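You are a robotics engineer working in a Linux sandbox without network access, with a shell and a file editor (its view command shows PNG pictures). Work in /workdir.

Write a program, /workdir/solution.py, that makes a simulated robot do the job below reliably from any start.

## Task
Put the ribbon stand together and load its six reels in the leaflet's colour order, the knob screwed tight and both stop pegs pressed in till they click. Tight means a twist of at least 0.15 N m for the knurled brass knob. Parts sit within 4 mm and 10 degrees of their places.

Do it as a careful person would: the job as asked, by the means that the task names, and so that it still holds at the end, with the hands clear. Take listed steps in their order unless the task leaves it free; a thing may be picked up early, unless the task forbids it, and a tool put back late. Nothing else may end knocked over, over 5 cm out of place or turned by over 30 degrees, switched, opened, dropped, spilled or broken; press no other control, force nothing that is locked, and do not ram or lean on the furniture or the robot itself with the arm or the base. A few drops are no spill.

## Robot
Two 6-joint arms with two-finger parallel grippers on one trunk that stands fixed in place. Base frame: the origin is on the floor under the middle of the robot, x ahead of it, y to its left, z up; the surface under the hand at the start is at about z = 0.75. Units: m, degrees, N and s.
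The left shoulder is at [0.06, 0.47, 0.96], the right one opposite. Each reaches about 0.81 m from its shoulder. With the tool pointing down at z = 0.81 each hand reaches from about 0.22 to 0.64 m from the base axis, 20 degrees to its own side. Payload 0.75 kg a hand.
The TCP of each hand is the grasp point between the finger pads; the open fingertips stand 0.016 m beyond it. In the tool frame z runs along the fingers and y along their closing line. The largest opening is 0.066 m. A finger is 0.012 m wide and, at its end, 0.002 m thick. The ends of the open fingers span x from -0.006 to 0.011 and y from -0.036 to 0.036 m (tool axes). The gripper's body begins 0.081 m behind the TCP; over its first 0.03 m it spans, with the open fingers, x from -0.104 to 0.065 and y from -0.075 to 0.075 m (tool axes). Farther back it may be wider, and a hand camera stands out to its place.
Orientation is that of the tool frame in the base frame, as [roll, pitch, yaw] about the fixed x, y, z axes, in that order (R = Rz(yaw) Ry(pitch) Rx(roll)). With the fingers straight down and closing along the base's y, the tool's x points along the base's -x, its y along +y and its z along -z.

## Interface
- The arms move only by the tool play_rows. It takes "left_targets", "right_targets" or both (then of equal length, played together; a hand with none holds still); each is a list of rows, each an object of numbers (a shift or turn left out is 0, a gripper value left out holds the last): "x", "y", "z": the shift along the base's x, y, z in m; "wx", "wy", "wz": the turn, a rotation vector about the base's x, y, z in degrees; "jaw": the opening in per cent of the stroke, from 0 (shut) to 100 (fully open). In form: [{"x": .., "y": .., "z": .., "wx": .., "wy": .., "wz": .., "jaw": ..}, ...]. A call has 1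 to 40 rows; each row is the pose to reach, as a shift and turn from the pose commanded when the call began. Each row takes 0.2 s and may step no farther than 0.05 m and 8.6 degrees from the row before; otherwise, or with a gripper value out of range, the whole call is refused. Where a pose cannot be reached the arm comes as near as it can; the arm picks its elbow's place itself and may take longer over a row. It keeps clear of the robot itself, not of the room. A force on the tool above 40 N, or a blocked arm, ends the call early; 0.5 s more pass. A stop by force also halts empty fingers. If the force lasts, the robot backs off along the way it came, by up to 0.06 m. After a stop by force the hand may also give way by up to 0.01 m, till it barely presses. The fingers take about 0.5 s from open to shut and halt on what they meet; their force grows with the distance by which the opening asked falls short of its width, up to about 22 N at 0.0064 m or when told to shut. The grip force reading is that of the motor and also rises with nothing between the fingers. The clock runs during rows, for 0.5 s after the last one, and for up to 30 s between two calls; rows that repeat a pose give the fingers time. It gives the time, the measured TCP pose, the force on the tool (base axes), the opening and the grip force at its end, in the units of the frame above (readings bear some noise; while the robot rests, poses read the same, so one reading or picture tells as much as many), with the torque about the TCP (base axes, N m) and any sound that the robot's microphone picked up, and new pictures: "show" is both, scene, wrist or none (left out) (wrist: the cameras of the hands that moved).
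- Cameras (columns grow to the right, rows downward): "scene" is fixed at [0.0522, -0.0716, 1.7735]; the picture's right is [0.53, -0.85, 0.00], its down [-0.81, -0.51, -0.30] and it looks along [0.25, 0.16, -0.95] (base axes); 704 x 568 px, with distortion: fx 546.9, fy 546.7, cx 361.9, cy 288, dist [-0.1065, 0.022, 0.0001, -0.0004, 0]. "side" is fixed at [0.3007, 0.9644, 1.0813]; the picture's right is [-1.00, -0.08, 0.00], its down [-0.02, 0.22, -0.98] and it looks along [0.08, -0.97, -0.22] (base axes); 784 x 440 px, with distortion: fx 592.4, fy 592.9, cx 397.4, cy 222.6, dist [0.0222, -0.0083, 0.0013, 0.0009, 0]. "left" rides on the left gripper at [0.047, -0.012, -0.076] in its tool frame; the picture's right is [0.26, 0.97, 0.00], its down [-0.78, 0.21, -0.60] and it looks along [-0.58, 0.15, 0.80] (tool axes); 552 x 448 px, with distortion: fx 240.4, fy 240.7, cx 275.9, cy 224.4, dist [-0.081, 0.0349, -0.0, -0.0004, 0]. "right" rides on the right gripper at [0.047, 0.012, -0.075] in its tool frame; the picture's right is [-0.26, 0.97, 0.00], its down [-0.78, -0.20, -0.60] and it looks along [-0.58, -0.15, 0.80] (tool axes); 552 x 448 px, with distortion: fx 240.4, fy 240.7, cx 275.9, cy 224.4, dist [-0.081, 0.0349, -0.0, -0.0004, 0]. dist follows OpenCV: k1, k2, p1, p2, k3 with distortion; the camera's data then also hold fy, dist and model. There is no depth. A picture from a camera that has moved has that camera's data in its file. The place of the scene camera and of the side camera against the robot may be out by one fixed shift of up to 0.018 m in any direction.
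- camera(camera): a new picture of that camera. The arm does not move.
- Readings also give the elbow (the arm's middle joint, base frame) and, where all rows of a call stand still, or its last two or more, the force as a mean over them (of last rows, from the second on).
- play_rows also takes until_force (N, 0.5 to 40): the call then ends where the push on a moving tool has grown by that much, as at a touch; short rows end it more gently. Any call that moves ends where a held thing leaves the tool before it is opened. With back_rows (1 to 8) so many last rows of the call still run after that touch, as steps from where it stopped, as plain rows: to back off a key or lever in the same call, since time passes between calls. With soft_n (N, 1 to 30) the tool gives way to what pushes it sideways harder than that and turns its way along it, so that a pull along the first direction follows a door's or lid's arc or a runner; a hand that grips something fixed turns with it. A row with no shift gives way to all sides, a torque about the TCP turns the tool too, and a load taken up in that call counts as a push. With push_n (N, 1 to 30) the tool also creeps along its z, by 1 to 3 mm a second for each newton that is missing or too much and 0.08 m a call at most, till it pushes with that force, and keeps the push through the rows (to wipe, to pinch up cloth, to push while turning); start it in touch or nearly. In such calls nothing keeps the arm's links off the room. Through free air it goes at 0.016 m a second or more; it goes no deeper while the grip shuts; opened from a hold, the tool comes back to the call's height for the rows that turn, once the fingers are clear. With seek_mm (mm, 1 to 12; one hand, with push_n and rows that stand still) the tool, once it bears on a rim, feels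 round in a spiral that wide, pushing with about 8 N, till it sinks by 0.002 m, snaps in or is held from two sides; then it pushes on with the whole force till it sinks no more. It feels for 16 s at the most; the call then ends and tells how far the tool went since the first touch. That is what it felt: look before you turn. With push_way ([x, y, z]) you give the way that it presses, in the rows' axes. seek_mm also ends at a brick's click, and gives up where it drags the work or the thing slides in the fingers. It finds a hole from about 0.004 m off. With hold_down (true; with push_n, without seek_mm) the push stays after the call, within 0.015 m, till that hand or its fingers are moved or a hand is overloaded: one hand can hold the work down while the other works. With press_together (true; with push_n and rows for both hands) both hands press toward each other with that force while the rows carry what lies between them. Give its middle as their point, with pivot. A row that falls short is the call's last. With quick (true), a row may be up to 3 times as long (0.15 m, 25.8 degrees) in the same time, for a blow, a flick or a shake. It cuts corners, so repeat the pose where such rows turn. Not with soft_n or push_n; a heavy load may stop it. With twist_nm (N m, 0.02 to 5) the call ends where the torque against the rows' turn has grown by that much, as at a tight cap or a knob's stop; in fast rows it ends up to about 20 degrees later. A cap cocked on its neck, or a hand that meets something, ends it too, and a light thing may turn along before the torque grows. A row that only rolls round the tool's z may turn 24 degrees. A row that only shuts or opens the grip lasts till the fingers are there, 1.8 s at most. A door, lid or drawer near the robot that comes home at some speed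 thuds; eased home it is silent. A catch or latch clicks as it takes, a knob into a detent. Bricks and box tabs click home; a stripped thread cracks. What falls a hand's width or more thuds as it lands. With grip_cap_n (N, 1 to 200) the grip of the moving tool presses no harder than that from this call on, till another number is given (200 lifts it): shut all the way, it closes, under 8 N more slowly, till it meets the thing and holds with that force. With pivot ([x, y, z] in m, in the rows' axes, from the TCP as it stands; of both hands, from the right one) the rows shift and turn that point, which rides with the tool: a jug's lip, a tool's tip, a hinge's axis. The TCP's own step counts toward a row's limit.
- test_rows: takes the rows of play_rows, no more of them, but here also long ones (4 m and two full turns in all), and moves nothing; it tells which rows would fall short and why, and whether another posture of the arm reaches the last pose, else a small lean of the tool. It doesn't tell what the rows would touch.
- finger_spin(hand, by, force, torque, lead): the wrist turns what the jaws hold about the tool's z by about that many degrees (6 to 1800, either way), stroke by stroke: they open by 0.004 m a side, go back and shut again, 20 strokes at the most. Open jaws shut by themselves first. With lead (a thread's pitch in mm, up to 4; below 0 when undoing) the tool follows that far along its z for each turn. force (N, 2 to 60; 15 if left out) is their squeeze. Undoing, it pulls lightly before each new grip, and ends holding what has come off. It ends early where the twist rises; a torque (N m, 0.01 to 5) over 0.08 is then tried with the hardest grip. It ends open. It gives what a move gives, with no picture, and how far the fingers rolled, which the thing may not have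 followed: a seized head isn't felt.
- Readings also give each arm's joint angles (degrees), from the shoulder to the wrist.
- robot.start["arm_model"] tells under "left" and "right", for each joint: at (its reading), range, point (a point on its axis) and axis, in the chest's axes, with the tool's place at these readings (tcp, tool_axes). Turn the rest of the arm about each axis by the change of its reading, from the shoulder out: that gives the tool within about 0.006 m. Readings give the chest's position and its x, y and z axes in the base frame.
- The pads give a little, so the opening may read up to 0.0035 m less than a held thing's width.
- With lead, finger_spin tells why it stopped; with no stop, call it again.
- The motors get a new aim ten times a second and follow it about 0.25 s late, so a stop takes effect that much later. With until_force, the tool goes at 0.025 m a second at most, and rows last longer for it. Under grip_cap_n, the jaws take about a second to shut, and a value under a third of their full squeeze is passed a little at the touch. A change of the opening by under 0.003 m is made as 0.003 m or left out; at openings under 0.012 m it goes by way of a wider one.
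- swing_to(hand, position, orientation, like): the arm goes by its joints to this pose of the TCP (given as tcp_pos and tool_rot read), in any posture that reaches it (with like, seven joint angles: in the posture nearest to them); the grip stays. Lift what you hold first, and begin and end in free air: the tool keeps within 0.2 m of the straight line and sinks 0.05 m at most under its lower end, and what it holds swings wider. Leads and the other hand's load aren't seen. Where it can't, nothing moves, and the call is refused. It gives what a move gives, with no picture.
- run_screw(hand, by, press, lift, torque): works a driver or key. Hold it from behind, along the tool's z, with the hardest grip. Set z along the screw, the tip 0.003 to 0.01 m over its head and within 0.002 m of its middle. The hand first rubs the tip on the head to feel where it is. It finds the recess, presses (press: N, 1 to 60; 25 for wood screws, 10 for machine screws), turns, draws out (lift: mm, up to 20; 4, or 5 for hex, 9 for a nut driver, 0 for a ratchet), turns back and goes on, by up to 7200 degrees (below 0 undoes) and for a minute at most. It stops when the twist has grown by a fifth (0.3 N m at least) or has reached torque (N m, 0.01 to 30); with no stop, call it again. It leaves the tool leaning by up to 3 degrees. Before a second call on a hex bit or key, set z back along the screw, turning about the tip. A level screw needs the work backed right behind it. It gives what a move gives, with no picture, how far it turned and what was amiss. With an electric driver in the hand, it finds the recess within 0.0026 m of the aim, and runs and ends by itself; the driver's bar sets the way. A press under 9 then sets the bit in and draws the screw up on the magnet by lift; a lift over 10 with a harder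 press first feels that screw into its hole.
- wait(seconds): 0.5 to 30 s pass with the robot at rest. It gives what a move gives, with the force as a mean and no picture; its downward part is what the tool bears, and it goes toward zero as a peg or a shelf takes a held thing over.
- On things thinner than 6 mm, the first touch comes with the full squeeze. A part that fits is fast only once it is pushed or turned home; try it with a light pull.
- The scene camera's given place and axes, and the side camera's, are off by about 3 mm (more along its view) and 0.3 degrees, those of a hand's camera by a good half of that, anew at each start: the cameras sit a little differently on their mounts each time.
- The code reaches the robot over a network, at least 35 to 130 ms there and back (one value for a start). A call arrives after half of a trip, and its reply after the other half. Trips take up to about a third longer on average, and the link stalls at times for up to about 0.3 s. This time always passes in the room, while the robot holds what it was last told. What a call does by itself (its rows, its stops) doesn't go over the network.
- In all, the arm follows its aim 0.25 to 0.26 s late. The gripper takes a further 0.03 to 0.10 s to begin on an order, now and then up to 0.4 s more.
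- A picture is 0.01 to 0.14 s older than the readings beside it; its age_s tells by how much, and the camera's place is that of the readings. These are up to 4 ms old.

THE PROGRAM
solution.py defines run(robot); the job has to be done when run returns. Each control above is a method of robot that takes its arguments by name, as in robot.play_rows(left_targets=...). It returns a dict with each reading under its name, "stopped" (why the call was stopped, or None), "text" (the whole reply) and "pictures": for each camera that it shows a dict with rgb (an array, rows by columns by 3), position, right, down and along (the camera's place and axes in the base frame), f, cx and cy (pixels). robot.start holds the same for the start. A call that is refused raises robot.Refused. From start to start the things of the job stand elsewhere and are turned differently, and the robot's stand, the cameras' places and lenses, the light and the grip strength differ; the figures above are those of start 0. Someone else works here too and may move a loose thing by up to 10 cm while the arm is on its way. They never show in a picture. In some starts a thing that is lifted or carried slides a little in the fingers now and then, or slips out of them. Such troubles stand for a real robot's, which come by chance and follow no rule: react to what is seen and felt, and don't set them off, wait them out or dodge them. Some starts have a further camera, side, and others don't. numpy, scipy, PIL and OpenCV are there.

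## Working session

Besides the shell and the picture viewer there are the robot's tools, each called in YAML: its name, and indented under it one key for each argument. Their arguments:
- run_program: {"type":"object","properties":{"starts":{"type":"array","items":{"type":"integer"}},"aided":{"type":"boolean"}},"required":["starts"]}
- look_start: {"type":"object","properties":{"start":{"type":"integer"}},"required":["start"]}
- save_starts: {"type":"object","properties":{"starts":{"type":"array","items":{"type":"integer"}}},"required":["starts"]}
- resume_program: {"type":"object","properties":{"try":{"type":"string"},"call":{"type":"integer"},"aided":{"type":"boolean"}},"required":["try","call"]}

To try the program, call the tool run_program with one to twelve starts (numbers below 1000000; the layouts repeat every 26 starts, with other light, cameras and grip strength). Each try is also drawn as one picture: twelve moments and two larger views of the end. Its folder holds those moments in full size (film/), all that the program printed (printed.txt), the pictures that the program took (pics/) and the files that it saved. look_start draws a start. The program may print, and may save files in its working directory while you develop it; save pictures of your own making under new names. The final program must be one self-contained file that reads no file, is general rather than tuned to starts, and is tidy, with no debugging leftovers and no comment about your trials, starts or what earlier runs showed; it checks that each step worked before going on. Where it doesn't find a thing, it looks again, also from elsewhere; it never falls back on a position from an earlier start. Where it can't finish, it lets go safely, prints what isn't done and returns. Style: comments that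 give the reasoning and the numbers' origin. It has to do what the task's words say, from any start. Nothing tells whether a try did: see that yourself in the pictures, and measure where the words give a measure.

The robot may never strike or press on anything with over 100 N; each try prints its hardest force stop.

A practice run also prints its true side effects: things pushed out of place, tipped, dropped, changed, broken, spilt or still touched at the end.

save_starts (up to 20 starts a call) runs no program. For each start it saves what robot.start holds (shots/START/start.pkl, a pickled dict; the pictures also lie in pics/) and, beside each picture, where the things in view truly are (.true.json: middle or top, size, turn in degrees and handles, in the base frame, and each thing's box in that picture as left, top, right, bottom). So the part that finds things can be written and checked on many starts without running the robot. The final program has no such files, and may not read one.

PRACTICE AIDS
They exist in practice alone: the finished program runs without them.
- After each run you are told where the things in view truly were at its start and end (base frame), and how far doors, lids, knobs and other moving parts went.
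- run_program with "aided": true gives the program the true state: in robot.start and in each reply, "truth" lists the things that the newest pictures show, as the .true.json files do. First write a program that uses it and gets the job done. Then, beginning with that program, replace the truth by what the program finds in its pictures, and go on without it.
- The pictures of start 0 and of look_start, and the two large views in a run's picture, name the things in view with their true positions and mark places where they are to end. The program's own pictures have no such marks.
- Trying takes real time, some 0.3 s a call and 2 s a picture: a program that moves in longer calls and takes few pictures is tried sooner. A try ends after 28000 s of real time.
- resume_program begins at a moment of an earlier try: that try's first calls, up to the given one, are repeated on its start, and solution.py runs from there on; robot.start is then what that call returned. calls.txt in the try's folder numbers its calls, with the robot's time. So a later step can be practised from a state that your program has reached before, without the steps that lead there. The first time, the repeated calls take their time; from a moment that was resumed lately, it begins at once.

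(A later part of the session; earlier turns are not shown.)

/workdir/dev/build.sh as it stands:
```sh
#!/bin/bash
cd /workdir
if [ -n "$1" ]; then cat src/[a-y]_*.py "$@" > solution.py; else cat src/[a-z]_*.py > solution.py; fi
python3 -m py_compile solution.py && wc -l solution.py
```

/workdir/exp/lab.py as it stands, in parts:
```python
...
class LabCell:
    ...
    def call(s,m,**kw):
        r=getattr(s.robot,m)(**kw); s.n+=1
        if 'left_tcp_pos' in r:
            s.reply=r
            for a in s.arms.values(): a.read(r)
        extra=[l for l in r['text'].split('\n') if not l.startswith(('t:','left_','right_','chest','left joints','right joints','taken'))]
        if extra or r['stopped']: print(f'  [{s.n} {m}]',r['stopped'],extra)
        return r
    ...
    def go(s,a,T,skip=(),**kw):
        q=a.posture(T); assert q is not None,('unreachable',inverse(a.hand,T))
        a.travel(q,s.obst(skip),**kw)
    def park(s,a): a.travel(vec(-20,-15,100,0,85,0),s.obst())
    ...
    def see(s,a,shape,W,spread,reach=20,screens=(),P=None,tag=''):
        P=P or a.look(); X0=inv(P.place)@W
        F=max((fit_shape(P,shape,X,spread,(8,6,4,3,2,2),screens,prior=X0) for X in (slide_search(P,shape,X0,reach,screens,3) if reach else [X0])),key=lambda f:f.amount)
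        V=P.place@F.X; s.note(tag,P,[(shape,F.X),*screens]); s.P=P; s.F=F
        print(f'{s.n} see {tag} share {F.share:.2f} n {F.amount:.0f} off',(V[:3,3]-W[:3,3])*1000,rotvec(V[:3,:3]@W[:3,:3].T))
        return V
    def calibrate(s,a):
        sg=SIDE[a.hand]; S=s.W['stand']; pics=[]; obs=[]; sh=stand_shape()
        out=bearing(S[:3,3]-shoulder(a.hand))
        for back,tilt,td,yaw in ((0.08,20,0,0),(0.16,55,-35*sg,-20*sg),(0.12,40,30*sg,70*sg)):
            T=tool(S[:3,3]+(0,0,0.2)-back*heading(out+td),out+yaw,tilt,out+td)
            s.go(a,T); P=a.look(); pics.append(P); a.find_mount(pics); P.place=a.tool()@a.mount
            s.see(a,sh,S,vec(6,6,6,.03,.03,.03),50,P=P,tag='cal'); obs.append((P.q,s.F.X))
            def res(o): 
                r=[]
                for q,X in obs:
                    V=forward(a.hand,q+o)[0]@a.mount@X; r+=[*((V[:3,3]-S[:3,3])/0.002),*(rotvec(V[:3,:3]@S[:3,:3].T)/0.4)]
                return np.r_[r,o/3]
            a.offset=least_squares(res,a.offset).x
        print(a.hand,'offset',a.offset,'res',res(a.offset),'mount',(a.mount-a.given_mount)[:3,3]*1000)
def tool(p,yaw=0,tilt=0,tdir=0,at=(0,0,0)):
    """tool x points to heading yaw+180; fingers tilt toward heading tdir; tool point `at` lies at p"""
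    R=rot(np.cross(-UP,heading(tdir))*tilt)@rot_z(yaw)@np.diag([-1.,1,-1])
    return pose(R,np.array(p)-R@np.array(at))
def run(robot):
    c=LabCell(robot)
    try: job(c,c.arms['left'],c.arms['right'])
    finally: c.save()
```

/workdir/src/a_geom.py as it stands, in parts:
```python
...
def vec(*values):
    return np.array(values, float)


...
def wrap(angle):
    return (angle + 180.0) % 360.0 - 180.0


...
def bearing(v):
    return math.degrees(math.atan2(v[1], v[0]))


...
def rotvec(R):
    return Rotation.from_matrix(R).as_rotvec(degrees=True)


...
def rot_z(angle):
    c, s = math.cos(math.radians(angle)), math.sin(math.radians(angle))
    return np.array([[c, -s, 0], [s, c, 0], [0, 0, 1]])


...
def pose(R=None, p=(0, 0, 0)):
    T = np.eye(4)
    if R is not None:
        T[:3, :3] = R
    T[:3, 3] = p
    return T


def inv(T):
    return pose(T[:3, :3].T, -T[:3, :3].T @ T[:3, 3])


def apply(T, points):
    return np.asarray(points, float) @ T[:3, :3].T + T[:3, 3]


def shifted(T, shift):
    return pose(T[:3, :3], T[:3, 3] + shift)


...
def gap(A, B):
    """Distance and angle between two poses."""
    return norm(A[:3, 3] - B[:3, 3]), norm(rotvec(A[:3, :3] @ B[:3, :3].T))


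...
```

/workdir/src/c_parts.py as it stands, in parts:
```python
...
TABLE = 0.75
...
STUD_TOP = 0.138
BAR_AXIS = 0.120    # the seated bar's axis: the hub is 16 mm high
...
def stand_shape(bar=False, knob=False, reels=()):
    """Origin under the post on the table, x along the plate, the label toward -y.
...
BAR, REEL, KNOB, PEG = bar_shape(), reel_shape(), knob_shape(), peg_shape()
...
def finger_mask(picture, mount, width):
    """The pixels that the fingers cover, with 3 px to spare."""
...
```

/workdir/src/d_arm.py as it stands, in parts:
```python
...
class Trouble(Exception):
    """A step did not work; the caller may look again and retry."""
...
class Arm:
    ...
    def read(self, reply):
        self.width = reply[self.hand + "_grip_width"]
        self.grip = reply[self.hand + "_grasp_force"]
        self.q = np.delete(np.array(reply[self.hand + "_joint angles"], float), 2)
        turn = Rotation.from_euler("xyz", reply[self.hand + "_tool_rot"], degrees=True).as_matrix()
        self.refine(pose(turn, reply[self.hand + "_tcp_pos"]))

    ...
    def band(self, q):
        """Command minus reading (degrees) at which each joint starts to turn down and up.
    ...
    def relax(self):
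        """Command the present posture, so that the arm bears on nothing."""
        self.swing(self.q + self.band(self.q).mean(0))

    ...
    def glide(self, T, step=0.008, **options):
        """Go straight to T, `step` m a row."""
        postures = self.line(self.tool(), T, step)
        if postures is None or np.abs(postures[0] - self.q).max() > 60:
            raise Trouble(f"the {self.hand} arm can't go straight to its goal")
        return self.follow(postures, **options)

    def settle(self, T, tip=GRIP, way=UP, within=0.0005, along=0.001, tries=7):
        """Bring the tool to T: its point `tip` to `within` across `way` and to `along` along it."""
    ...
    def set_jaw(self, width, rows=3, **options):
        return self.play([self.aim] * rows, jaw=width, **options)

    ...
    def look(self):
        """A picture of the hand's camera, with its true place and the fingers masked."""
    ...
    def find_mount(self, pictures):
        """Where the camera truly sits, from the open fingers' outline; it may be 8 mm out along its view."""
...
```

View /workdir/v/a.png

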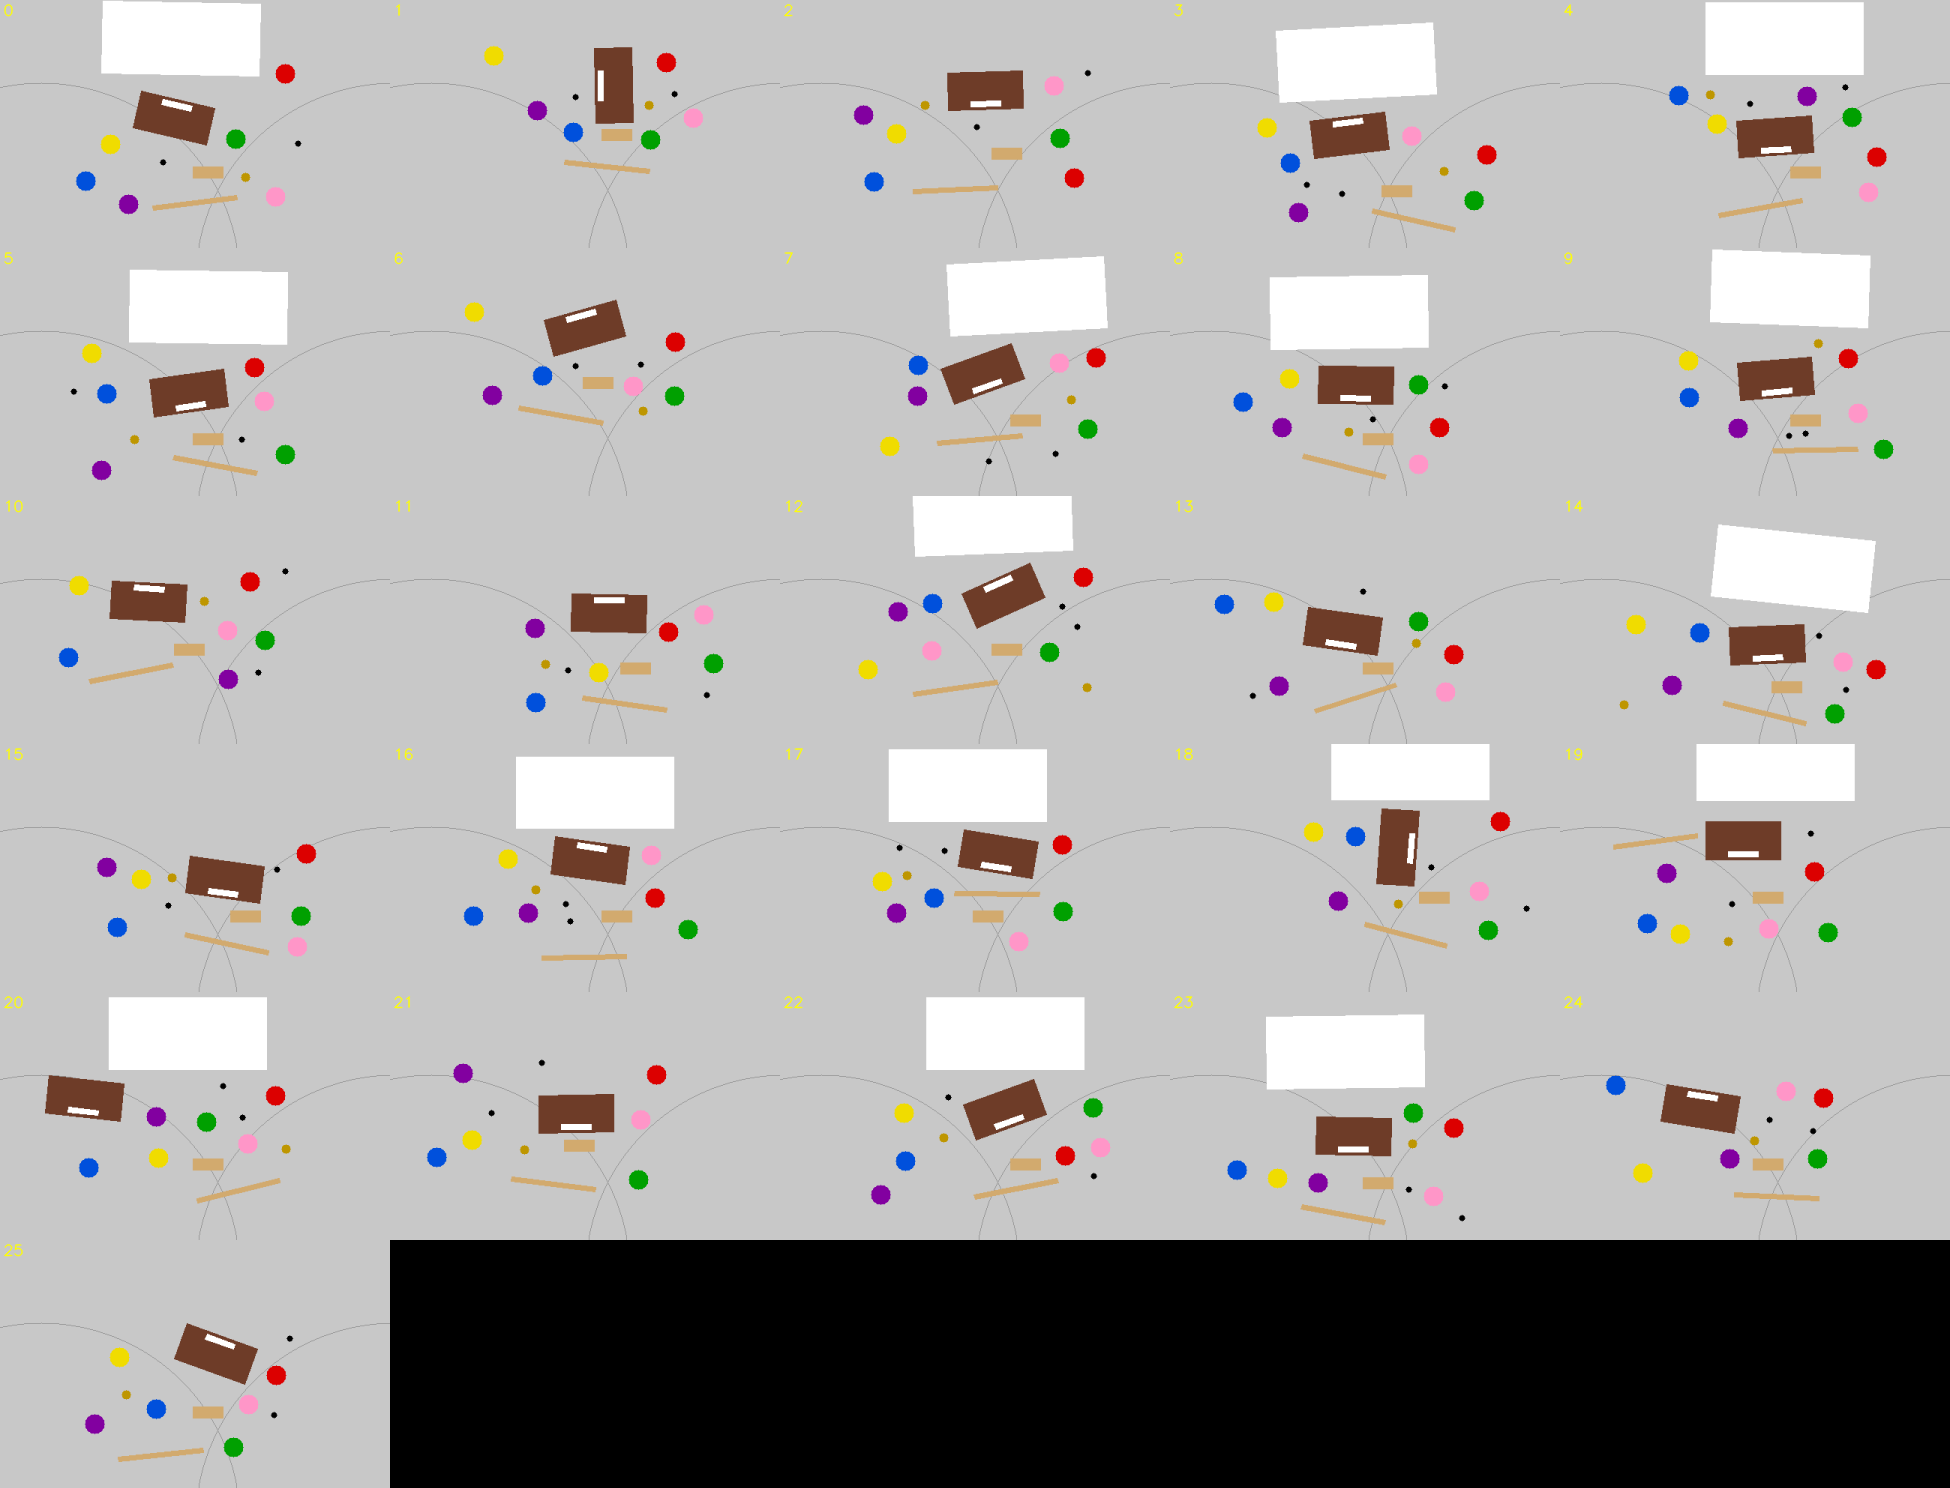

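```bash
cd /workdir; python3 - <<'E'
s=open('exp/lab.py').read()
s=s.replace("""P=a.look(); pics.append(P); a.find_mount(pics); P.place""","""P=a.look(); pics.append(P); a.find_mount(pics); P.hidden=finger_mask(P,a.mount,a.width); P.place""")
s=s.replace("a.hand+'x'","")
s=s.replace("'chest','left joints'","'chest','stops so far','left joints'")
s=s.replace("def run(robot):","""ff=lambda a:' '.join(f'{v:5.2f}' for v in a)
_sw=Arm.swing
def _swing(a,cmd):
    q,aim=a.q,a.aim; r=_sw(a,cmd)
    open('swings.txt','a').write(f"{a.cell.n} {a.hand[0]} cmd {ff(cmd-aim)} | moved {ff(a.q-q)} | slack {ff(a.aim-a.q)} | band {ff(a.band(a.q)[0,:5])} / {ff(a.band(a.q)[1,:5])} | {ff((a.tool()-a.tool(q))[:3,3]*1000)}\\n")
    if r['stopped']: raise Trouble('swing stopped')
    return r
Arm.swing=_swing
def st(c,a,T,**kw):
    n=c.n; ok=a.settle(T,**kw); print(f'{c.n}   settle {ok} in {c.n-n}',(a.tool()-T)[:3,3]*1000,round(gap(a.tool(),T)[1],2))
def run(robot):""")
open('exp/lab.py','w').write(s)
E
cat > exp/e8.py <<'E'
def job(c,L,R):
    t0=time.time(); print('wall',time.strftime('%X'))
    c.park(R); c.calibrate(L); S=c.W['stand']; sh=stand_shape()
    S=c.see(L,sh,S,vec(1.5,1.5,3,.01,.01,.005),30,tag='stand')
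    side=1 if S[0,1]>0 else -1; hd=bearing(side*S[:3,1])
    G=lambda back:tool(apply(S,(0,0,0.095)),hd,45,hd,at=(0.004,0,0.010+back))
    c.go(L,G(0.05),jaw=0.05)
    S=c.see(L,sh,S,vec(1.5,1.5,3,.01,.01,.005),30,tag='stand'); L.glide(G(0)); st(c,L,G(0),way=G(0)[:3,2],within=0.001,along=0.002)
    S=c.see(L,sh,S,vec(1.5,1.5,3,.01,.01,.005),10,tag='stand')
    L.set_jaw(0,4); print('w',L.width,L.grip); H=inv(L.tool())@S
    T=shifted(L.tool(),(0,0,0.03)); L.glide(T,0.005); print('lag',(L.tool()-T)[:3,3]*1000,ff(L.aim-L.q),c.reply['left_ft_force'])
    V=c.see(L,sh,L.tool()@H,vec(5,5,3,.005,.005,.005),10,tag='lifted'); print(V[:3,3],rotvec(V[:3,:3]@S[:3,:3].T))
    N=pose(rot_z(bearing(S[:3,0])+37),(0.46,0.2,TABLE)) if c.robot.start['truth'] and abs(S[0,3]-0.53)<0.02 else shifted(S,(-0.02,0.02,0))
    L.glide(shifted(N@inv(H),(0,0,0.03)),0.01); L.glide(shifted(N@inv(H),(0,0,0.0)),0.004); L.relax()
    V=c.see(L,sh,L.tool()@H,vec(5,5,3,.005,.005,.005),10,tag='down'); print(V[:3,3],rotvec(V[:3,:3]@N[:3,:3].T))
    L.set_jaw(0.05); L.glide(L.tool()@pose(None,(0,0,-0.06)))
    S=c.W['stand']=c.see(L,sh,N,vec(1.5,1.5,3,.01,.01,.005),20,tag='stand')
    B=c.W['cross bar']; along=lambda B:bearing(B[:3,0]) if abs(wrap(bearing(B[:3,0])+90))<90 else bearing(B[:3,0])+180
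    at=(0.004,0,0.0175)
    c.go(L,tool(B[:3,3]+(0,0,0.05),along(B),at=at),jaw=0.04)
    B=c.see(L,BAR,B,vec(1,1.5,5,.01,.01,.005),tag='bar'); st(c,L,tool(B[:3,3]+(0,0,0.015),along(B),at=at),within=0.001)
    B=c.see(L,BAR,B,vec(1,1.5,5,.01,.01,.005),tag='bar'); L.glide(tool(B[:3,3],along(B),at=at),0.004); st(c,L,tool(B[:3,3],along(B),at=at),within=0.001)
    L.set_jaw(0,4); print('w',L.width,L.grip); H=inv(L.tool())@B
    L.glide(shifted(L.tool(),(0,0,0.04)))
    B=c.see(L,BAR,L.tool()@H,vec(2,8,2,.004,.002,.003),tag='held'); H=inv(L.tool())@B; print('H',H[:3,3]*1000,rotvec(H[:3,:3]))
    flip=pose(rot_z(0 if S[:3,0]@B[:3,0]>0 else 180))
    goal=lambda h:S@pose(None,(0,0,STUD_TOP+0.008+h))@flip@inv(H)
    L.glide(shifted(L.tool(),(0,0,0.14)),0.02)
    c.go(L,goal(0.02),skip=['cross bar'])
    for h in (0.005,0.004):
        P=L.look(); B=c.see(L,BAR,L.tool()@H,vec(2,8,2,.004,.002,.003),0,P=P,tag='held'); H=inv(L.tool())@B
        S=c.see(L,sh,S,vec(1.5,1.5,3,.01,.01,.005),10,[(BAR,c.F.X)],P,tag='stand'); print('  rel',(inv(S)@B)[:3,3]*1000,rotvec((inv(S)@B@flip)[:3,:3]),'H',H[:3,3]*1000)
        st(c,L,goal(h),tip=H[:3,3])
    for h in (-0.004,-0.016,-0.026,-0.030):
        L.glide(goal(h),0.003); print(c.n,'lag',(L.tool()-goal(h))[:3,3]*1000,c.reply['left_ft_force'])
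        P=L.look(); B=c.see(L,BAR,L.tool()@H,vec(2,8,2,.004,.002,.003),0,P=P,tag='held')
        S2=c.see(L,sh,S,vec(1.5,1.5,3,.01,.01,.005),10,[(BAR,c.F.X)],P,tag='stand'); print('  rel',(inv(S2)@B)[:3,3]*1000,rotvec((inv(S2)@B@flip)[:3,:3]))
    L.relax(); L.set_jaw(0.035); L.glide(shifted(L.tool(),(0,0,0.04)),jaw=0.05)
    S=c.W['stand']=c.see(L,stand_shape(True),S,vec(1.5,1.5,3,.01,.01,.005),10,tag='done'); c.W['cross bar']=S@pose(None,(0,0,BAR_AXIS))
    print('wall',time.strftime('%X'))
E
dev/build.sh exp/lab.py exp/e8.py
```

```text
1014 solution.py
```

run_program:
  starts: [10,23,0]
  aided: true

```text
start 10: the program ran to its end; ended at 81 s after 66 calls; force stops 0; side effects: none; picture: runs/013_start10/film.png
truly, at the start (base frame, m): ribbon stand base middle [0.528, 0.184, 0.82], turned 87.0 degrees; cross bar middle [0.337, 0.23, 0.758], turned 101.0 degrees; purple ribbon reel middle [0.322, -0.028, 0.762], turned 37.0 degrees; blue ribbon reel middle [0.38, 0.398, 0.762], turned 94.0 degrees; green ribbon reel middle [0.425, -0.126, 0.762], turned 7.0 degrees; yellow ribbon reel middle [0.571, 0.37, 0.762], turned 21.0 degrees; pink ribbon reel middle [0.451, -0.027, 0.762], turned -98.0 degrees; red ribbon reel middle [0.581, -0.087, 0.762], turned -28.0 degrees; knurled brass knob middle [0.53, 0.036, 0.758], turned 27.0 degrees; stop peg middle [0.34, -0.109, 0.756], turned 165.0 degrees; stop peg middle [0.609, -0.181, 0.756], turned 7.0 degrees; peg block middle [0.4, 0.075, 0.758], turned -90.0 degrees; spacer strip middle [0.42, -0.3, 0.754], turned -88.0 degrees; spacer strip middle [0.42, -0.353, 0.754], turned -91.0 degrees; spacer strip middle [0.42, -0.406, 0.754], turned -89.0 degrees; purple album page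 middle [0.595, -0.29, 0.77], turned -89.0 degrees
truly, at the end (base frame, m): ribbon stand base middle [0.458, 0.199, 0.82], turned 124.0 degrees; cross bar middle [0.586, 0.236, 0.758], turned 111.0 degrees; purple ribbon reel middle [0.322, -0.028, 0.762], turned 37.0 degrees; blue ribbon reel middle [0.38, 0.398, 0.762], turned 94.0 degrees; green ribbon reel middle [0.425, -0.126, 0.762], turned 7.0 degrees; yellow ribbon reel middle [0.571, 0.37, 0.762], turned 21.0 degrees; pink ribbon reel middle [0.451, -0.027, 0.762], turned -98.0 degrees; red ribbon reel middle [0.581, -0.087, 0.762], turned -28.0 degrees; knurled brass knob middle [0.53, 0.036, 0.758], turned 27.0 degrees; stop peg middle [0.34, -0.109, 0.756], turned 165.0 degrees; stop peg middle [0.609, -0.181, 0.756], turned 7.0 degrees; peg block middle [0.4, 0.075, 0.758], turned -90.0 degrees; ribbon stand leaflet middle [0.744, 0.109, 0.883], turned -92.0 degrees; album back board middle [0.42, -0.6, 0.788], turned -90.0 degrees; spacer strip middle [0.42, -0.459, 0.754], turned -92.0 degrees; spacer strip middle [0.42, -0.406, 0.754], turned -89.0 degrees
f [ 0.14  1.25 -0.34] [-0.05  0.25  0.31]
13   settle True in 1 [ 0.95 -0.61 -1.28] 0.2
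14 see stand share 0.73 n 244 off [-1.15  0.75  0.38] [ 0.02  0.56 -0.53]
w 0.0238 32.9
lag [ -3.69   3.35 -17.99]  0.10 -4.07 -0.97 -0.71 -0.06  0.05 [0.6, 1.5, -13.7]
17 see lifted share 0.73 n 201 off [ 2.7  -0.9  -0.48] [-0.31 -1.51 -0.1 ]
[0.52 0.19 0.76] [0.68 0.39 0.5 ]
21 see down share 0.71 n 216 off [-1.45 -1.25 -0.1 ] [-1.07  1.   -0.23]
[0.46 0.2  0.75] [-1.08  1.2   0.21]
24 see stand share 0.92 n 333 off [-2.75  0.29  0.29] [-0.93  0.94  0.56]
27 see bar share 0.99 n 209 off [-1.07 -0.17 -0.69] [-0.35  0.35 -0.54]
28   settle True in 1 [ 0.43 -0.3   0.25] 0.24
29 see bar share 0.97 n 208 off [ 0.05 -0.04 -0.48] [ 0.05  0.08 -0.01]
34   settle True in 4 [0.89 0.39 0.38] 0.16
w 0.0194 33.1
37 see held share 0.95 n 177 off [ 1.52 -0.73 -2.12] [-0.25 -0.39 -0.25]
H [ 4.67  0.11 20.23] [-179.72   -0.35   -0.58]
40 see held share 0.91 n 170 off [-0.07  0.02 -1.57] [-0.1   0.05  0.  ]
40 see stand share 0.94 n 157 off [-0.98  0.58  0.04] [-0.06  0.97 -0.45]
  rel [  1.01   2.09 164.44] [-0.88  0.31  0.43] H [ 4.72  0.09 21.8 ]
46   settle True in 6 [-0.13 -0.24 -0.81] 0.83
47 see held share 0.91 n 170 off [ 0.   -0.03  0.02] [-0.26  0.43  0.  ]
47 see stand share 0.94 n 165 off [-0.07  0.13  0.17] [-0.71  0.5   0.  ]
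  rel [ -1.34   2.46 150.35] [-0.57 -1.18 -0.03] H [ 4.69  0.08 21.78]
54   settle False in 7 [ 0.67  0.19 -1.34] 1.25
55 lag [ 0.37 -0.32  4.35] [11.6, -7.3, 2.3]
56 see held share 0.93 n 173 off [ 0.   -0.01  0.06] [ 0.19 -0.21  0.  ]
56 see stand share 0.93 n 181 off [ 0.19 -0.35  0.49] [-0.55  0.79  0.05]
  rel [ -0.98   3.   146.24] [-1.24  0.45  0.01]
57 lag [ 3.31 -2.35 12.93] [4.9, -4.0, 19.2]
58 see held share 0.47 n 84 off [-0.56  0.52  3.5 ] [ 3.14  4.81 -0.98]
58 see stand share 0.93 n 152 off [ 0.47 -0.4  -0.23] [-0.18  0.6  -0.02]
  rel [ -3.59   1.58 146.8 ] [ 1.28 -3.42 -0.72]
59 lag [ 6.16 -5.38 18.73] [11.3, -8.6, 21.8]
60 see held share 0.28 n 55 off [-0.45  1.12 -0.14] [-4.95 -0.06 -3.25]
60 see stand share 0.66 n 127 off [ 0.36 -0.56 -0.12] [-0.44  0.97  0.06]
  rel [ -7.56   1.32 138.81] [ 0.92  7.2  -3.63]
61 lag [ 6.7  -6.13 21.63] [6.2, -7.0, 19.2]
62 see held share 0.34 n 62 off [ 0.23  0.39 -2.34] [ 2.72  5.05 -2.91]
62 see stand share 0.60 n 115 off [ 0.66 -0.24  0.03] [-0.88  0.68  0.14]
  rel [-11.13   1.2  135.28] [ 0.64 -2.2  -2.9 ]
66 see done share 0.52 n 233 off [-0.18  0.12  0.54] [-0.17  0.96  0.08]
wall 08:31:33

start 23: the program crashed; ended at 43 s after 28 calls; force stops 0; side effects: none; picture: runs/013_start23/film.png
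truly, at the start (base frame, m): ribbon stand base middle [0.425, 0.09, 0.82], turned -91.0 degrees; cross bar middle [0.216, 0.118, 0.758], turned -101.0 degrees; purple ribbon reel middle [0.301, 0.185, 0.762], turned -126.0 degrees; blue ribbon reel middle [0.336, 0.401, 0.762], turned 145.0 degrees; green ribbon reel middle [0.488, -0.069, 0.762], turned -148.0 degrees; yellow ribbon reel middle [0.313, 0.294, 0.762], turned 117.0 degrees; pink ribbon reel middle [0.265, -0.122, 0.762], turned 19.0 degrees; red ribbon reel middle [0.447, -0.177, 0.762], turned -9.0 degrees; knurled brass knob middle [0.406, -0.067, 0.758], turned 24.0 degrees; stop peg middle [0.284, -0.056, 0.756], turned 158.0 degrees; stop peg middle [0.207, -0.198, 0.756], turned -86.0 degrees; peg block middle [0.3, 0.025, 0.758], turned -90.0 degrees; spacer strip middle [0.32, -0.35, 0.754], turned -88.0 degrees; spacer strip middle [0.32, -0.403, 0.754], turned -91.0 degrees; ribbon stand leaflet middle [0.65, 0.112, 0.883], turned -89.0 degrees; purple album page middle [0.495, -0.34, 0.77], turned -89.0 degrees
truly, at the end (base frame, m): ribbon stand base middle [0.402, 0.111, 0.82], turned -90.0 degrees; cross bar middle [0.216, 0.118, 0.758], turned -101.0 degrees; purple ribbon reel middle [0.301, 0.185, 0.762], turned -126.0 degrees; blue ribbon reel middle [0.336, 0.401, 0.762], turned 145.0 degrees; green ribbon reel middle [0.488, -0.069, 0.762], turned -148.0 degrees; yellow ribbon reel middle [0.313, 0.294, 0.762], turned 117.0 degrees; pink ribbon reel middle [0.265, -0.122, 0.762], turned 19.0 degrees; red ribbon reel middle [0.447, -0.177, 0.762], turned -9.0 degrees; knurled brass knob middle [0.406, -0.067, 0.758], turned 24.0 degrees; stop peg middle [0.284, -0.056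, 0.756], turned 158.0 degrees; stop peg middle [0.207, -0.198, 0.756], turned -86.0 degrees; peg block middle [0.3, 0.025, 0.758], turned -90.0 degrees; album back board middle [0.32, -0.65, 0.788], turned -90.0 degrees; spacer strip middle [0.32, -0.509, 0.754], turned -92.0 degrees; spacer strip middle [0.32, -0.456, 0.754], turned -89.0 degrees; white album page middle [0.495, -0.495, 0.77], turned -92.0 degrees
0.47] mount [-0.71 -0.42  2.75]
9 see stand share 0.78 n 322 off [1.02 0.63 1.38] [-0.29  0.53 -0.66]
11 see stand share 0.79 n 274 off [1.42 1.16 0.87] [-0.06  1.35 -0.04]
13   settle True in 1 [ 0.7   0.06 -1.69] 0.86
14 see stand share 0.77 n 214 off [-1.8  -0.72  1.34] [ 0.04 -0.62  0.22]
w 0.0238 33.1
lag [ -3.16   3.4  -14.48]  0.10 -3.80 -1.00 -0.63  0.27 -0.13 [0.1, 0.9, -13.4]
17 see lifted share 0.78 n 191 off [ 1.09  0.82 -0.4 ] [-0.06 -0.85  0.27]
[0.42 0.1  0.77] [1.07 0.52 0.81]
21 see down share 0.79 n 196 off [ 0.4   0.99 -0.17] [-0.01 -0.31  0.49]
[0.4  0.11 0.75] [ 0.06 -0.06  0.64]
24 see stand share 0.90 n 303 off [-1.56  2.08 -2.12] [0.03 0.53 0.49]
26 see bar share 0.99 n 213 off [2.13 3.89 0.37] [-1.28 -0.18 -0.38]
  [27 play_rows] None ["left hand out of reach, approached as far as the arm can: row 4 (row 4: the arm would meet the robot's body; short by 0.006 m and 0.0 degrees)"]
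  [28 swing_to] stopped (left hand): the arm was blocked (hand on the robot's body); the commanded pose is now the measured one ["stopped (left hand): the arm was blocked (hand on the robot's body); the commanded pose is now the measured one"]
Traceback (most recent call last):
  File "solution.py", line 973, in run
    try: job(c,c.arms['left'],c.arms['right'])
         ~~~^^^^^^^^^^^^^^^^^^^^^^^^^^^^^^^^^^
  File "solution.py", line 995, in job
    B=c.see(L,BAR,B,vec(1,1.5,5,.01,.01,.005),tag='bar'); st(c,L,tool(B[:3,3]+(0,0,0.015),along(B),at=at),within=0.001)
                                                          ~~^^^^^^^^^^^^^^^^^^^^^^^^^^^^^^^^^^^^^^^^^^^^^^^^^^^^^^^^^^^
  File "solution.py", line 970, in st
    n=c.n; ok=a.settle(T,**kw); print(f'{c.n}   settle {ok} in {c.n-n}',(a.tool()-T)[:3,3]*1000,round(gap(a.tool(),T)[1],2))
              ~~~~~~~~^^^^^^^^
  File "solution.py", line 805, in settle
    self.nudge(miss, turn, tip, weights)
    ~~~~~~~~~~^^^^^^^^^^^^^^^^^^^^^^^^^^
  File "solution.py", line 753, in nudge
    self.swing(np.where(step == 0, self.aim, before + step + edge))
    ~~~~~~~~~~^^^^^^^^^^^^^^^^^^^^^^^^^^^^^^^^^^^^^^^^^^^^^^^^^^^^^
  File "solution.py", line 966, in _swing
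    if r['stopped']: raise Trouble('swing stopped')
                     ^^^^^^^^^^^^^^^^^^^^^^^^^^^^^^
<run_path>.Trouble: swing stopped

start 0: the program ran to its end; ended at 80 s after 70 calls; force stops 0; side effects: none; picture: runs/013_start0/film.png
truly, at the start (base frame, m): ribbon stand base middle [0.495, 0.116, 0.82], turned 77.0 degrees; cross bar middle [0.269, 0.06, 0.758], turned -83.0 degrees; purple ribbon reel middle [0.266, 0.238, 0.762], turned 24.0 degrees; blue ribbon reel middle [0.328, 0.352, 0.762], turned -144.0 degrees; green ribbon reel middle [0.439, -0.048, 0.762], turned 98.0 degrees; yellow ribbon reel middle [0.426, 0.286, 0.762], turned 48.0 degrees; pink ribbon reel middle [0.285, -0.155, 0.762], turned -135.0 degrees; red ribbon reel middle [0.614, -0.18, 0.762], turned -173.0 degrees; knurled brass knob middle [0.338, -0.075, 0.758], turned 79.0 degrees; stop peg middle [0.378, 0.145, 0.756], turned -35.0 degrees; stop peg middle [0.427, -0.214, 0.756], turned 11.0 degrees; peg block middle [0.35, 0.025, 0.758], turned -90.0 degrees; spacer strip middle [0.37, -0.35, 0.754], turned -88.0 degrees; spacer strip middle [0.37, -0.403, 0.754], turned -91.0 degrees; ribbon stand leaflet middle [0.707, 0.097, 0.883], turned -91.0 degrees; purple album page middle [0.545, -0.34, 0.77], turned -89.0 degrees
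truly, at the end (base frame, m): ribbon stand base middle [0.499, 0.196, 0.82], turned 77.0 degrees; cross bar middle [0.269, 0.06, 0.758], turned -83.0 degrees; purple ribbon reel middle [0.266, 0.238, 0.762], turned 24.0 degrees; blue ribbon reel middle [0.328, 0.352, 0.762], turned -144.0 degrees; green ribbon reel middle [0.439, -0.048, 0.762], turned 98.0 degrees; yellow ribbon reel middle [0.426, 0.286, 0.762], turned 48.0 degrees; pink ribbon reel middle [0.285, -0.155, 0.762], turned -135.0 degrees; red ribbon reel middle [0.614, -0.18, 0.762], turned -173.0 degrees; knurled brass knob middle [0.338, -0.075, 0.758], turned 79.0 degrees; stop peg middle [0.378, 0.145, 0.756], turned -35.0 degrees; stop peg middle [0.427, -0.214, 0.756], turned 11.0 degrees; ribbon stand leaflet middle [0.707, 0.097, 0.883], turned -91.0 degrees; peg block middle [0.35, 0.025, 0.758], turned -90.0 degrees; album back board middle [0.37, -0.65, 0.788], turned -90.0 degrees; spacer strip middle [0.37, -0.509, 0.754], turned -92.0 degrees; spacer strip middle [0.37, -0.456, 0.754], turned -89.0 degrees
6]
11 see stand share 0.89 n 331 off [ 0.63 -4.34  0.58] [-0.05  0.37 -0.11]
17   settle True in 5 [ 1.55 -0.14 -1.23] 0.84
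18 see stand share 0.68 n 228 off [-2.04  0.36  0.11] [ 0.04  0.18 -0.53]
w 0.0241 21.8
lag [ -4.6    2.53 -19.05] -0.03 -4.04 -1.42  0.52  0.14 -1.22 [0.7, 0.9, -14.2]
21 see lifted share 0.73 n 228 off [ 4.42  2.47 -0.77] [ 1.62 -1.69  1.  ]
[0.5  0.14 0.77] [ 2.63 -0.2   1.39]
25 see down share 0.73 n 221 off [ 0.35 -0.15 -0.24] [-0.    0.31 -0.43]
[0.49 0.16 0.76] [0.06 0.41 0.41]
28 see stand share 0.90 n 325 off [ 3.5   4.1  -0.45] [-0.17 -0.18  0.85]
30 see bar share 0.28 n 50 off [-17.43   8.4    4.42] [-0.14  0.07 -3.45]
32   settle True in 2 [-0.63 -0.16 -0.17] 0.28
33 see bar share 0.30 n 66 off [-0.92 -2.17 11.46] [-0.66 -0.37  0.27]
37   settle True in 3 [ 0.22 -0.71  0.19] 0.34
w 0.0 16.0
40 see held share 0.57 n 56 off [-2.06 -9.   -1.52] [-37.69  -2.78   2.65]
H [-2.99 -1.25 18.52] [  3.31 141.33  -1.7 ]
43 see held share 0.02 n 2 off [-0.81 -2.03 -0.26] [ 0.61 -0.15  0.08]
43 see stand share 0.99 n 79 off [8.83 8.08 1.39] [ 1.54 -3.02  0.99]
  rel [ -7.58   0.77 164.03] [ 2.43  2.05 -0.9 ] H [-4.92 -1.44 17.47]
50   settle False in 7 [ 2.02 -0.84  0.09] 1.96
51 see held share 0.02 n 2 off [-0.24  0.58 -0.02] [-0.45  0.1   0.15]
51 see stand share 0.99 n 68 off [-0.19  0.13 -0.57] [ 0.13 -0.33 -0.11]
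  rel [ -0.27  -1.35 150.96] [1.87 0.24 1.58] H [-4.54 -1.81 17.8 ]
58   settle False in 7 [ 0.07 -0.86 -0.97] 2.63
59 lag [ 1.6  -0.63 -0.97] [17.0, -15.9, -0.6]
60 see held share 0.02 n 2 off [-0.79  1.19 -0.18] [-1.24  0.32  0.47]
60 see stand share 0.98 n 75 off [-1.15 -0.81 -0.82] [ 0.4  -0.39 -0.06]
  rel [  1.85  -0.91 140.96] [0.35 2.02 0.31]
61 lag [ 1.8  -0.89  2.  ] [3.4, -3.0, 6.4]
62 see held share 0.02 n 2 off [0.5  1.9  0.34] [-0.44  0.13 -0.1 ]
62 see stand share 1.00 n 84 off [-1.51 -0.94 -1.5 ] [ 0.85 -0.49 -0.05]
  rel [  3.71  -3.16 132.94] [-0.32  1.7  -0.44]
63 lag [ 2.63 -2.47  6.02] [4.6, -5.3, 8.7]
64 see held share 0.01 n 0 off [0.26 1.07 0.17] [-0.29  0.07 -0.01]
64 see stand share 1.00 n 95 off [-1.96 -0.96 -1.3 ] [ 0.44 -0.4  -0.1 ]
  rel [  0.46  -5.07 126.14] [-0.75  1.54 -0.66]
65 lag [ 2.51 -2.4   9.92] [-0.1, -1.0, 5.6]
66 see held share 0.02 n 2 off [1.8  1.16 0.85] [ 1.8  -0.46 -0.91]
66 see stand share 0.99 n 94 off [-1.96 -0.81 -1.04] [ 0.44 -0.39 -0.09]
  rel [  0.92  -6.77 126.59] [-1.32 -0.46 -0.94]
70 see done share 0.45 n 240 off [-0.09 -1.34 -1.45] [0.31 0.06 0.05]
wall 08:31:25
```

```bash
cd /workdir; ls runs; cat runs/*_start10/printed.txt | cut -c1-200; grep wall runs/01[3-5]*/printed.txt
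```

```text
003_start1
004_start0
005_start0
006_start14
007_start2
008_start14
009_start14
010_start14
011_start14
012_start14
013_start0
013_start10
013_start23
wall 08:30:33
3 see cal share 0.93 n 323 off [ -4.68 -10.98   4.74] [-4.2   1.78  2.54]
5 see cal share 0.86 n 230 off [-1.53  1.88 -2.42] [0.12 0.38 0.17]
8 see cal share 0.82 n 258 off [ 0.82 -2.1   1.21] [-0.34  0.41 -0.13]
left offset [ 1.32  0.75 -0.58 -4.64  0.76  0.19] res [-0.12  0.46  0.06 -0.17  0.68 -0.45 -0.09  0.38  0.02 -0.27  0.19 -0.21  0.4  -0.37  0.44 -0.5   1.13 -0.24  0.44  0.25 -0.19 -1.55  0.25  0.06] 
9 see stand share 0.82 n 260 off [ 0.81 -0.79  0.87] [-0.22  0.45 -0.09]
11 see stand share 0.86 n 320 off [ 0.14  1.25 -0.34] [-0.05  0.25  0.31]
13   settle True in 1 [ 0.95 -0.61 -1.28] 0.2
14 see stand share 0.73 n 244 off [-1.15  0.75  0.38] [ 0.02  0.56 -0.53]
w 0.0238 32.9
lag [ -3.69   3.35 -17.99]  0.10 -4.07 -0.97 -0.71 -0.06  0.05 [0.6, 1.5, -13.7]
17 see lifted share 0.73 n 201 off [ 2.7  -0.9  -0.48] [-0.31 -1.51 -0.1 ]
[0.52 0.19 0.76] [0.68 0.39 0.5 ]
21 see down share 0.71 n 216 off [-1.45 -1.25 -0.1 ] [-1.07  1.   -0.23]
[0.46 0.2  0.75] [-1.08  1.2   0.21]
24 see stand share 0.92 n 333 off [-2.75  0.29  0.29] [-0.93  0.94  0.56]
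27 see bar share 0.99 n 209 off [-1.07 -0.17 -0.69] [-0.35  0.35 -0.54]
28   settle True in 1 [ 0.43 -0.3   0.25] 0.24
29 see bar share 0.97 n 208 off [ 0.05 -0.04 -0.48] [ 0.05  0.08 -0.01]
34   settle True in 4 [0.89 0.39 0.38] 0.16
w 0.0194 33.1
37 see held share 0.95 n 177 off [ 1.52 -0.73 -2.12] [-0.25 -0.39 -0.25]
H [ 4.67  0.11 20.23] [-179.72   -0.35   -0.58]
40 see held share 0.91 n 170 off [-0.07  0.02 -1.57] [-0.1   0.05  0.  ]
40 see stand share 0.94 n 157 off [-0.98  0.58  0.04] [-0.06  0.97 -0.45]
  rel [  1.01   2.09 164.44] [-0.88  0.31  0.43] H [ 4.72  0.09 21.8 ]
46   settle True in 6 [-0.13 -0.24 -0.81] 0.83
47 see held share 0.91 n 170 off [ 0.   -0.03  0.02] [-0.26  0.43  0.  ]
47 see stand share 0.94 n 165 off [-0.07  0.13  0.17] [-0.71  0.5   0.  ]
  rel [ -1.34   2.46 150.35] [-0.57 -1.18 -0.03] H [ 4.69  0.08 21.78]
54   settle False in 7 [ 0.67  0.19 -1.34] 1.25
55 lag [ 0.37 -0.32  4.35] [11.6, -7.3, 2.3]
56 see held share 0.93 n 173 off [ 0.   -0.01  0.06] [ 0.19 -0.21  0.  ]
56 see stand share 0.93 n 181 off [ 0.19 -0.35  0.49] [-0.55  0.79  0.05]
  rel [ -0.98   3.   146.24] [-1.24  0.45  0.01]
57 lag [ 3.31 -2.35 12.93] [4.9, -4.0, 19.2]
58 see held share 0.47 n 84 off [-0.56  0.52  3.5 ] [ 3.14  4.81 -0.98]
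58 see stand share 0.93 n 152 off [ 0.47 -0.4  -0.23] [-0.18  0.6  -0.02]
  rel [ -3.59   1.58 146.8 ] [ 1.28 -3.42 -0.72]
59 lag [ 6.16 -5.38 18.73] [11.3, -8.6, 21.8]
60 see held share 0.28 n 55 off [-0.45  1.12 -0.14] [-4.95 -0.06 -3.25]
60 see stand share 0.66 n 127 off [ 0.36 -0.56 -0.12] [-0.44  0.97  0.06]
  rel [ -7.56   1.32 138.81] [ 0.92  7.2  -3.63]
61 lag [ 6.7  -6.13 21.63] [6.2, -7.0, 19.2]
62 see held share 0.34 n 62 off [ 0.23  0.39 -2.34] [ 2.72  5.05 -2.91]
62 see stand share 0.60 n 115 off [ 0.66 -0.24  0.03] [-0.88  0.68  0.14]
  rel [-11.13   1.2  135.28] [ 0.64 -2.2  -2.9 ]
66 see done share 0.52 n 233 off [-0.18  0.12  0.54] [-0.17  0.96  0.08]
wall 08:31:33
runs/013_start0/printed.txt:wall 08:30:33
runs/013_start0/printed.txt:wall 08:31:25
runs/013_start10/printed.txt:wall 08:30:33
runs/013_start10/printed.txt:wall 08:31:33
runs/013_start23/printed.txt:wall 08:30:32
```

```bash
cd /workdir; cat runs/013_start10/swings.txt | cut -c1-240; head -8 runs/013_start0/printed.txt | cut -c1-200
```

```text
13 l cmd  0.00  0.00  0.00 -0.73  0.00  0.70 | moved -0.07  0.03 -0.05 -0.62 -0.29  0.17 | slack -0.08 -0.59 -0.65 -0.42 -0.03  0.39 | band -0.14 -2.40 -0.78 -0.18 -0.28 /  0.14 -0.32  0.18  0.22  0.20 |  1.13 -0.68  0.68
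20 l cmd -0.10 -1.29 -0.26  0.70  0.57 -0.26 | moved -0.02 -0.03  0.04 -0.01 -0.01 -0.00 | slack  0.02 -1.39 -0.34 -0.06 -0.03  0.07 | band -0.14 -2.50 -0.78 -0.35 -0.28 /  0.14 -0.35  0.18  0.22  0.20 |  0.00  0.20  0.10
31 l cmd  0.00  0.00  0.25  0.85 -0.27  0.00 | moved  0.00 -0.02  0.13 -0.00 -0.13  0.50 | slack  0.01 -0.15  0.38  0.38 -0.38 -0.26 | band -0.14 -2.12 -0.78 -0.26 -0.28 /  0.14 -0.27  0.18  0.22  0.20 | -0.31  0.28 -0.30
32 l cmd  0.00  0.00  0.17  0.16 -0.12 -0.39 | moved  0.00  0.06  0.39  0.66 -0.27 -0.65 | slack  0.01 -0.21  0.16 -0.13 -0.22 -0.00 | band -0.14 -2.12 -0.78 -0.26 -0.35 /  0.14 -0.27  0.32  0.39  0.20 | -2.62  0.35 -1.66
33 l cmd  0.00  0.00  0.00 -0.64 -0.30  0.43 | moved  0.02 -0.02  0.12 -0.36 -0.28  0.11 | slack -0.01 -0.19  0.04 -0.41 -0.24  0.32 | band -0.14 -2.11 -0.78 -0.26 -0.26 /  0.14 -0.27  0.20  0.03  0.20 |  0.52  0.42 -0.27
34 l cmd  0.00  0.00 -1.16 -0.17  0.93  0.11 | moved -0.03  0.02 -0.48 -0.48  0.63  0.38 | slack  0.02 -0.21 -0.64 -0.09  0.05  0.05 | band -0.14 -2.12 -0.78 -0.36 -0.25 /  0.14 -0.27  0.20  0.03  0.20 |  1.85  0.04  1.45
41 l cmd  0.00  1.62  0.00 -0.71 -0.92 -0.56 | moved -0.16  1.61 -0.01 -0.46 -0.52 -0.42 | slack -0.08 -0.32 -0.68  0.02 -0.46 -0.10 | band -0.14 -2.70 -0.73 -0.18 -0.26 /  0.14 -0.32  0.19  0.12  0.15 |  2.43  1.88 -13.69
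42 l cmd  0.00  0.00  0.00  0.64 -0.18 -0.21 | moved  0.03  0.13 -0.08  0.33 -0.55 -0.20 | slack -0.11 -0.45 -0.60  0.33 -0.08 -0.12 | band -0.14 -2.70 -0.73 -0.04 -0.40 /  0.14 -0.34  0.19  0.12  0.15 |  1.11 -2.35 -0.72
43 l cmd  0.00  0.00 -0.28  0.09  0.81  0.00 | moved -0.02  0.01 -0.07  0.39  0.43  0.02 | slack -0.09 -0.46 -0.81  0.03  0.29 -0.13 | band -0.14 -2.70 -0.73 -0.04 -0.18 /  0.14 -0.34  0.19  0.27  0.15 | -1.62 -0.33  0.31
44 l cmd  0.00  0.00  0.00 -0.26  0.00  0.00 | moved -0.05  0.00 -0.25 -0.24  0.28 -0.07 | slack -0.04 -0.46 -0.56 -0.00  0.02 -0.07 | band -0.14 -2.70 -0.78 -0.04 -0.18 /  0.14 -0.34  0.19  0.10  0.25 |  0.84  0.89  1.26
45 l cmd  0.00  0.23  0.00  0.24  0.00  0.00 | moved  0.00  0.18  0.06  0.15 -0.07 -0.04 | slack -0.05 -0.41 -0.62  0.09  0.09 -0.03 | band -0.14 -2.71 -0.78 -0.01 -0.18 /  0.14 -0.34  0.19  0.10  0.25 | -0.43 -0.38 -1.84
46 l cmd  0.00  0.00 -0.37  0.00  0.46  0.00 | moved  0.01 -0.02 -0.02 -0.04  0.14  0.04 | slack -0.06 -0.39 -0.96  0.13  0.41 -0.06 | band -0.14 -2.71 -0.78 -0.01 -0.18 /  0.14 -0.39  0.19  0.09  0.25 | -0.28  0.21  0.32
48 l cmd -0.73  0.00  0.00  0.78  0.21 -0.80 | moved -0.64 -0.04  0.03  0.66  0.29 -0.71 | slack -0.20 -0.47 -0.74  0.27  0.15 -0.16 | band -0.14 -2.71 -0.96 -0.01 -0.18 /  0.14 -0.39  0.19  0.09  0.36 |  0.86  3.25  0.27
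49 l cmd  0.00  0.15  0.00  0.00 -0.59  0.00 | moved  0.02  0.08 -0.19  0.02 -0.43  0.08 | slack -0.22 -0.39 -0.55  0.26 -0.00 -0.24 | band -0.18 -2.71 -0.96 -0.01 -0.18 /  0.14 -0.39  0.19  0.22  0.22 |  1.86 -1.47  0.26
50 l cmd  0.00  0.11  0.00  0.00  0.61  0.00 | moved -0.09  0.02 -0.02  0.23 -0.00 -0.14 | slack -0.14 -0.30 -0.53  0.03  0.61 -0.09 | band -0.18 -2.71 -0.96 -0.01 -0.06 /  0.14 -0.39  0.19  0.22  0.22 |  0.06 -0.09 -0.06
51 l cmd  0.00  0.13  0.00  0.00  0.36 -0.14 | moved -0.01  0.09 -0.00  0.04  0.58  0.04 | slack -0.12 -0.26 -0.53 -0.01  0.39 -0.27 | band -0.18 -2.71 -0.96 -0.01 -0.06 /  0.14 -0.27  0.19  0.22  0.55 | -1.77  1.08 -0.68
52 l cmd  0.00  0.00  0.00 -0.07 -0.60 -0.10 | moved -0.07  0.16 -0.00 -0.04 -0.05 -0.17 | slack -0.05 -0.42 -0.53 -0.04 -0.16 -0.20 | band -0.18 -2.71 -0.96 -0.01 -0.06 /  0.14 -0.26  0.19  0.22  0.44 |  0.49  0.60 -1.39
53 l cmd  0.00  0.00  0.00  0.40 -0.11  0.00 | moved -0.02  0.02 -0.03  0.04 -0.09  0.06 | slack -0.03 -0.44 -0.50  0.31 -0.17 -0.26 | band -0.18 -2.71 -0.96 -0.03 -0.13 /  0.14 -0.26  0.19  0.22  0.44 |  0.38 -0.21 -0.02
54 l cmd  0.00  0.00  0.00  0.11  0.00 -0.08 | moved  0.00  0.00  0.01  0.00 -0.02 -0.00 | slack -0.03 -0.44 -0.51  0.43 -0.16 -0.34 | band -0.18 -2.71 -0.96 -0.03 -0.16 /  0.14 -0.26  0.19  0.28  0.44 | -0.00 -0.00 -0.10
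63 l cmd  0.25 -3.05 -1.76  0.54 -0.21  0.14 | moved -0.06 -0.24  0.27  0.11 -0.12  0.06 | slack  0.04 -1.22 -0.65  0.10  0.26 -0.16 | band -0.18 -2.67 -0.96 -0.03 -0.16 /  0.14 -0.25  0.19  0.44  0.44 | -0.49  0.50  0.73
wall 08:30:33
3 see cal share 0.77 n 270 off [ 0.81  6.04 -0.9 ] [ 4.02 -0.13 -4.88]
5 see cal share 0.42 n 115 off [ 29.67  44.9  -23.16] [ 5.87 -2.87  6.58]
8 see cal share 0.58 n 169 off [32.65 52.55 21.26] [ 4.67 -3.59  5.  ]
left offset [ 3.55 -0.04 -0.78  0.89 -0.85  8.79] res [ -7.87 -15.46   3.56  -0.2    2.99   0.16   2.27  -0.36  -6.1   10.17  -0.54   5.95   4.99   9.88   4.41   4.86  -5.56   3.82   1.18  -0.01  -0.2
9 see stand share 0.89 n 267 off [10.29 18.75  7.16] [-2.59 -0.21 -1.76]
11 see stand share 0.89 n 331 off [ 0.63 -4.34  0.58] [-0.05  0.37 -0.11]
17   settle True in 5 [ 1.55 -0.14 -1.23] 0.84
```

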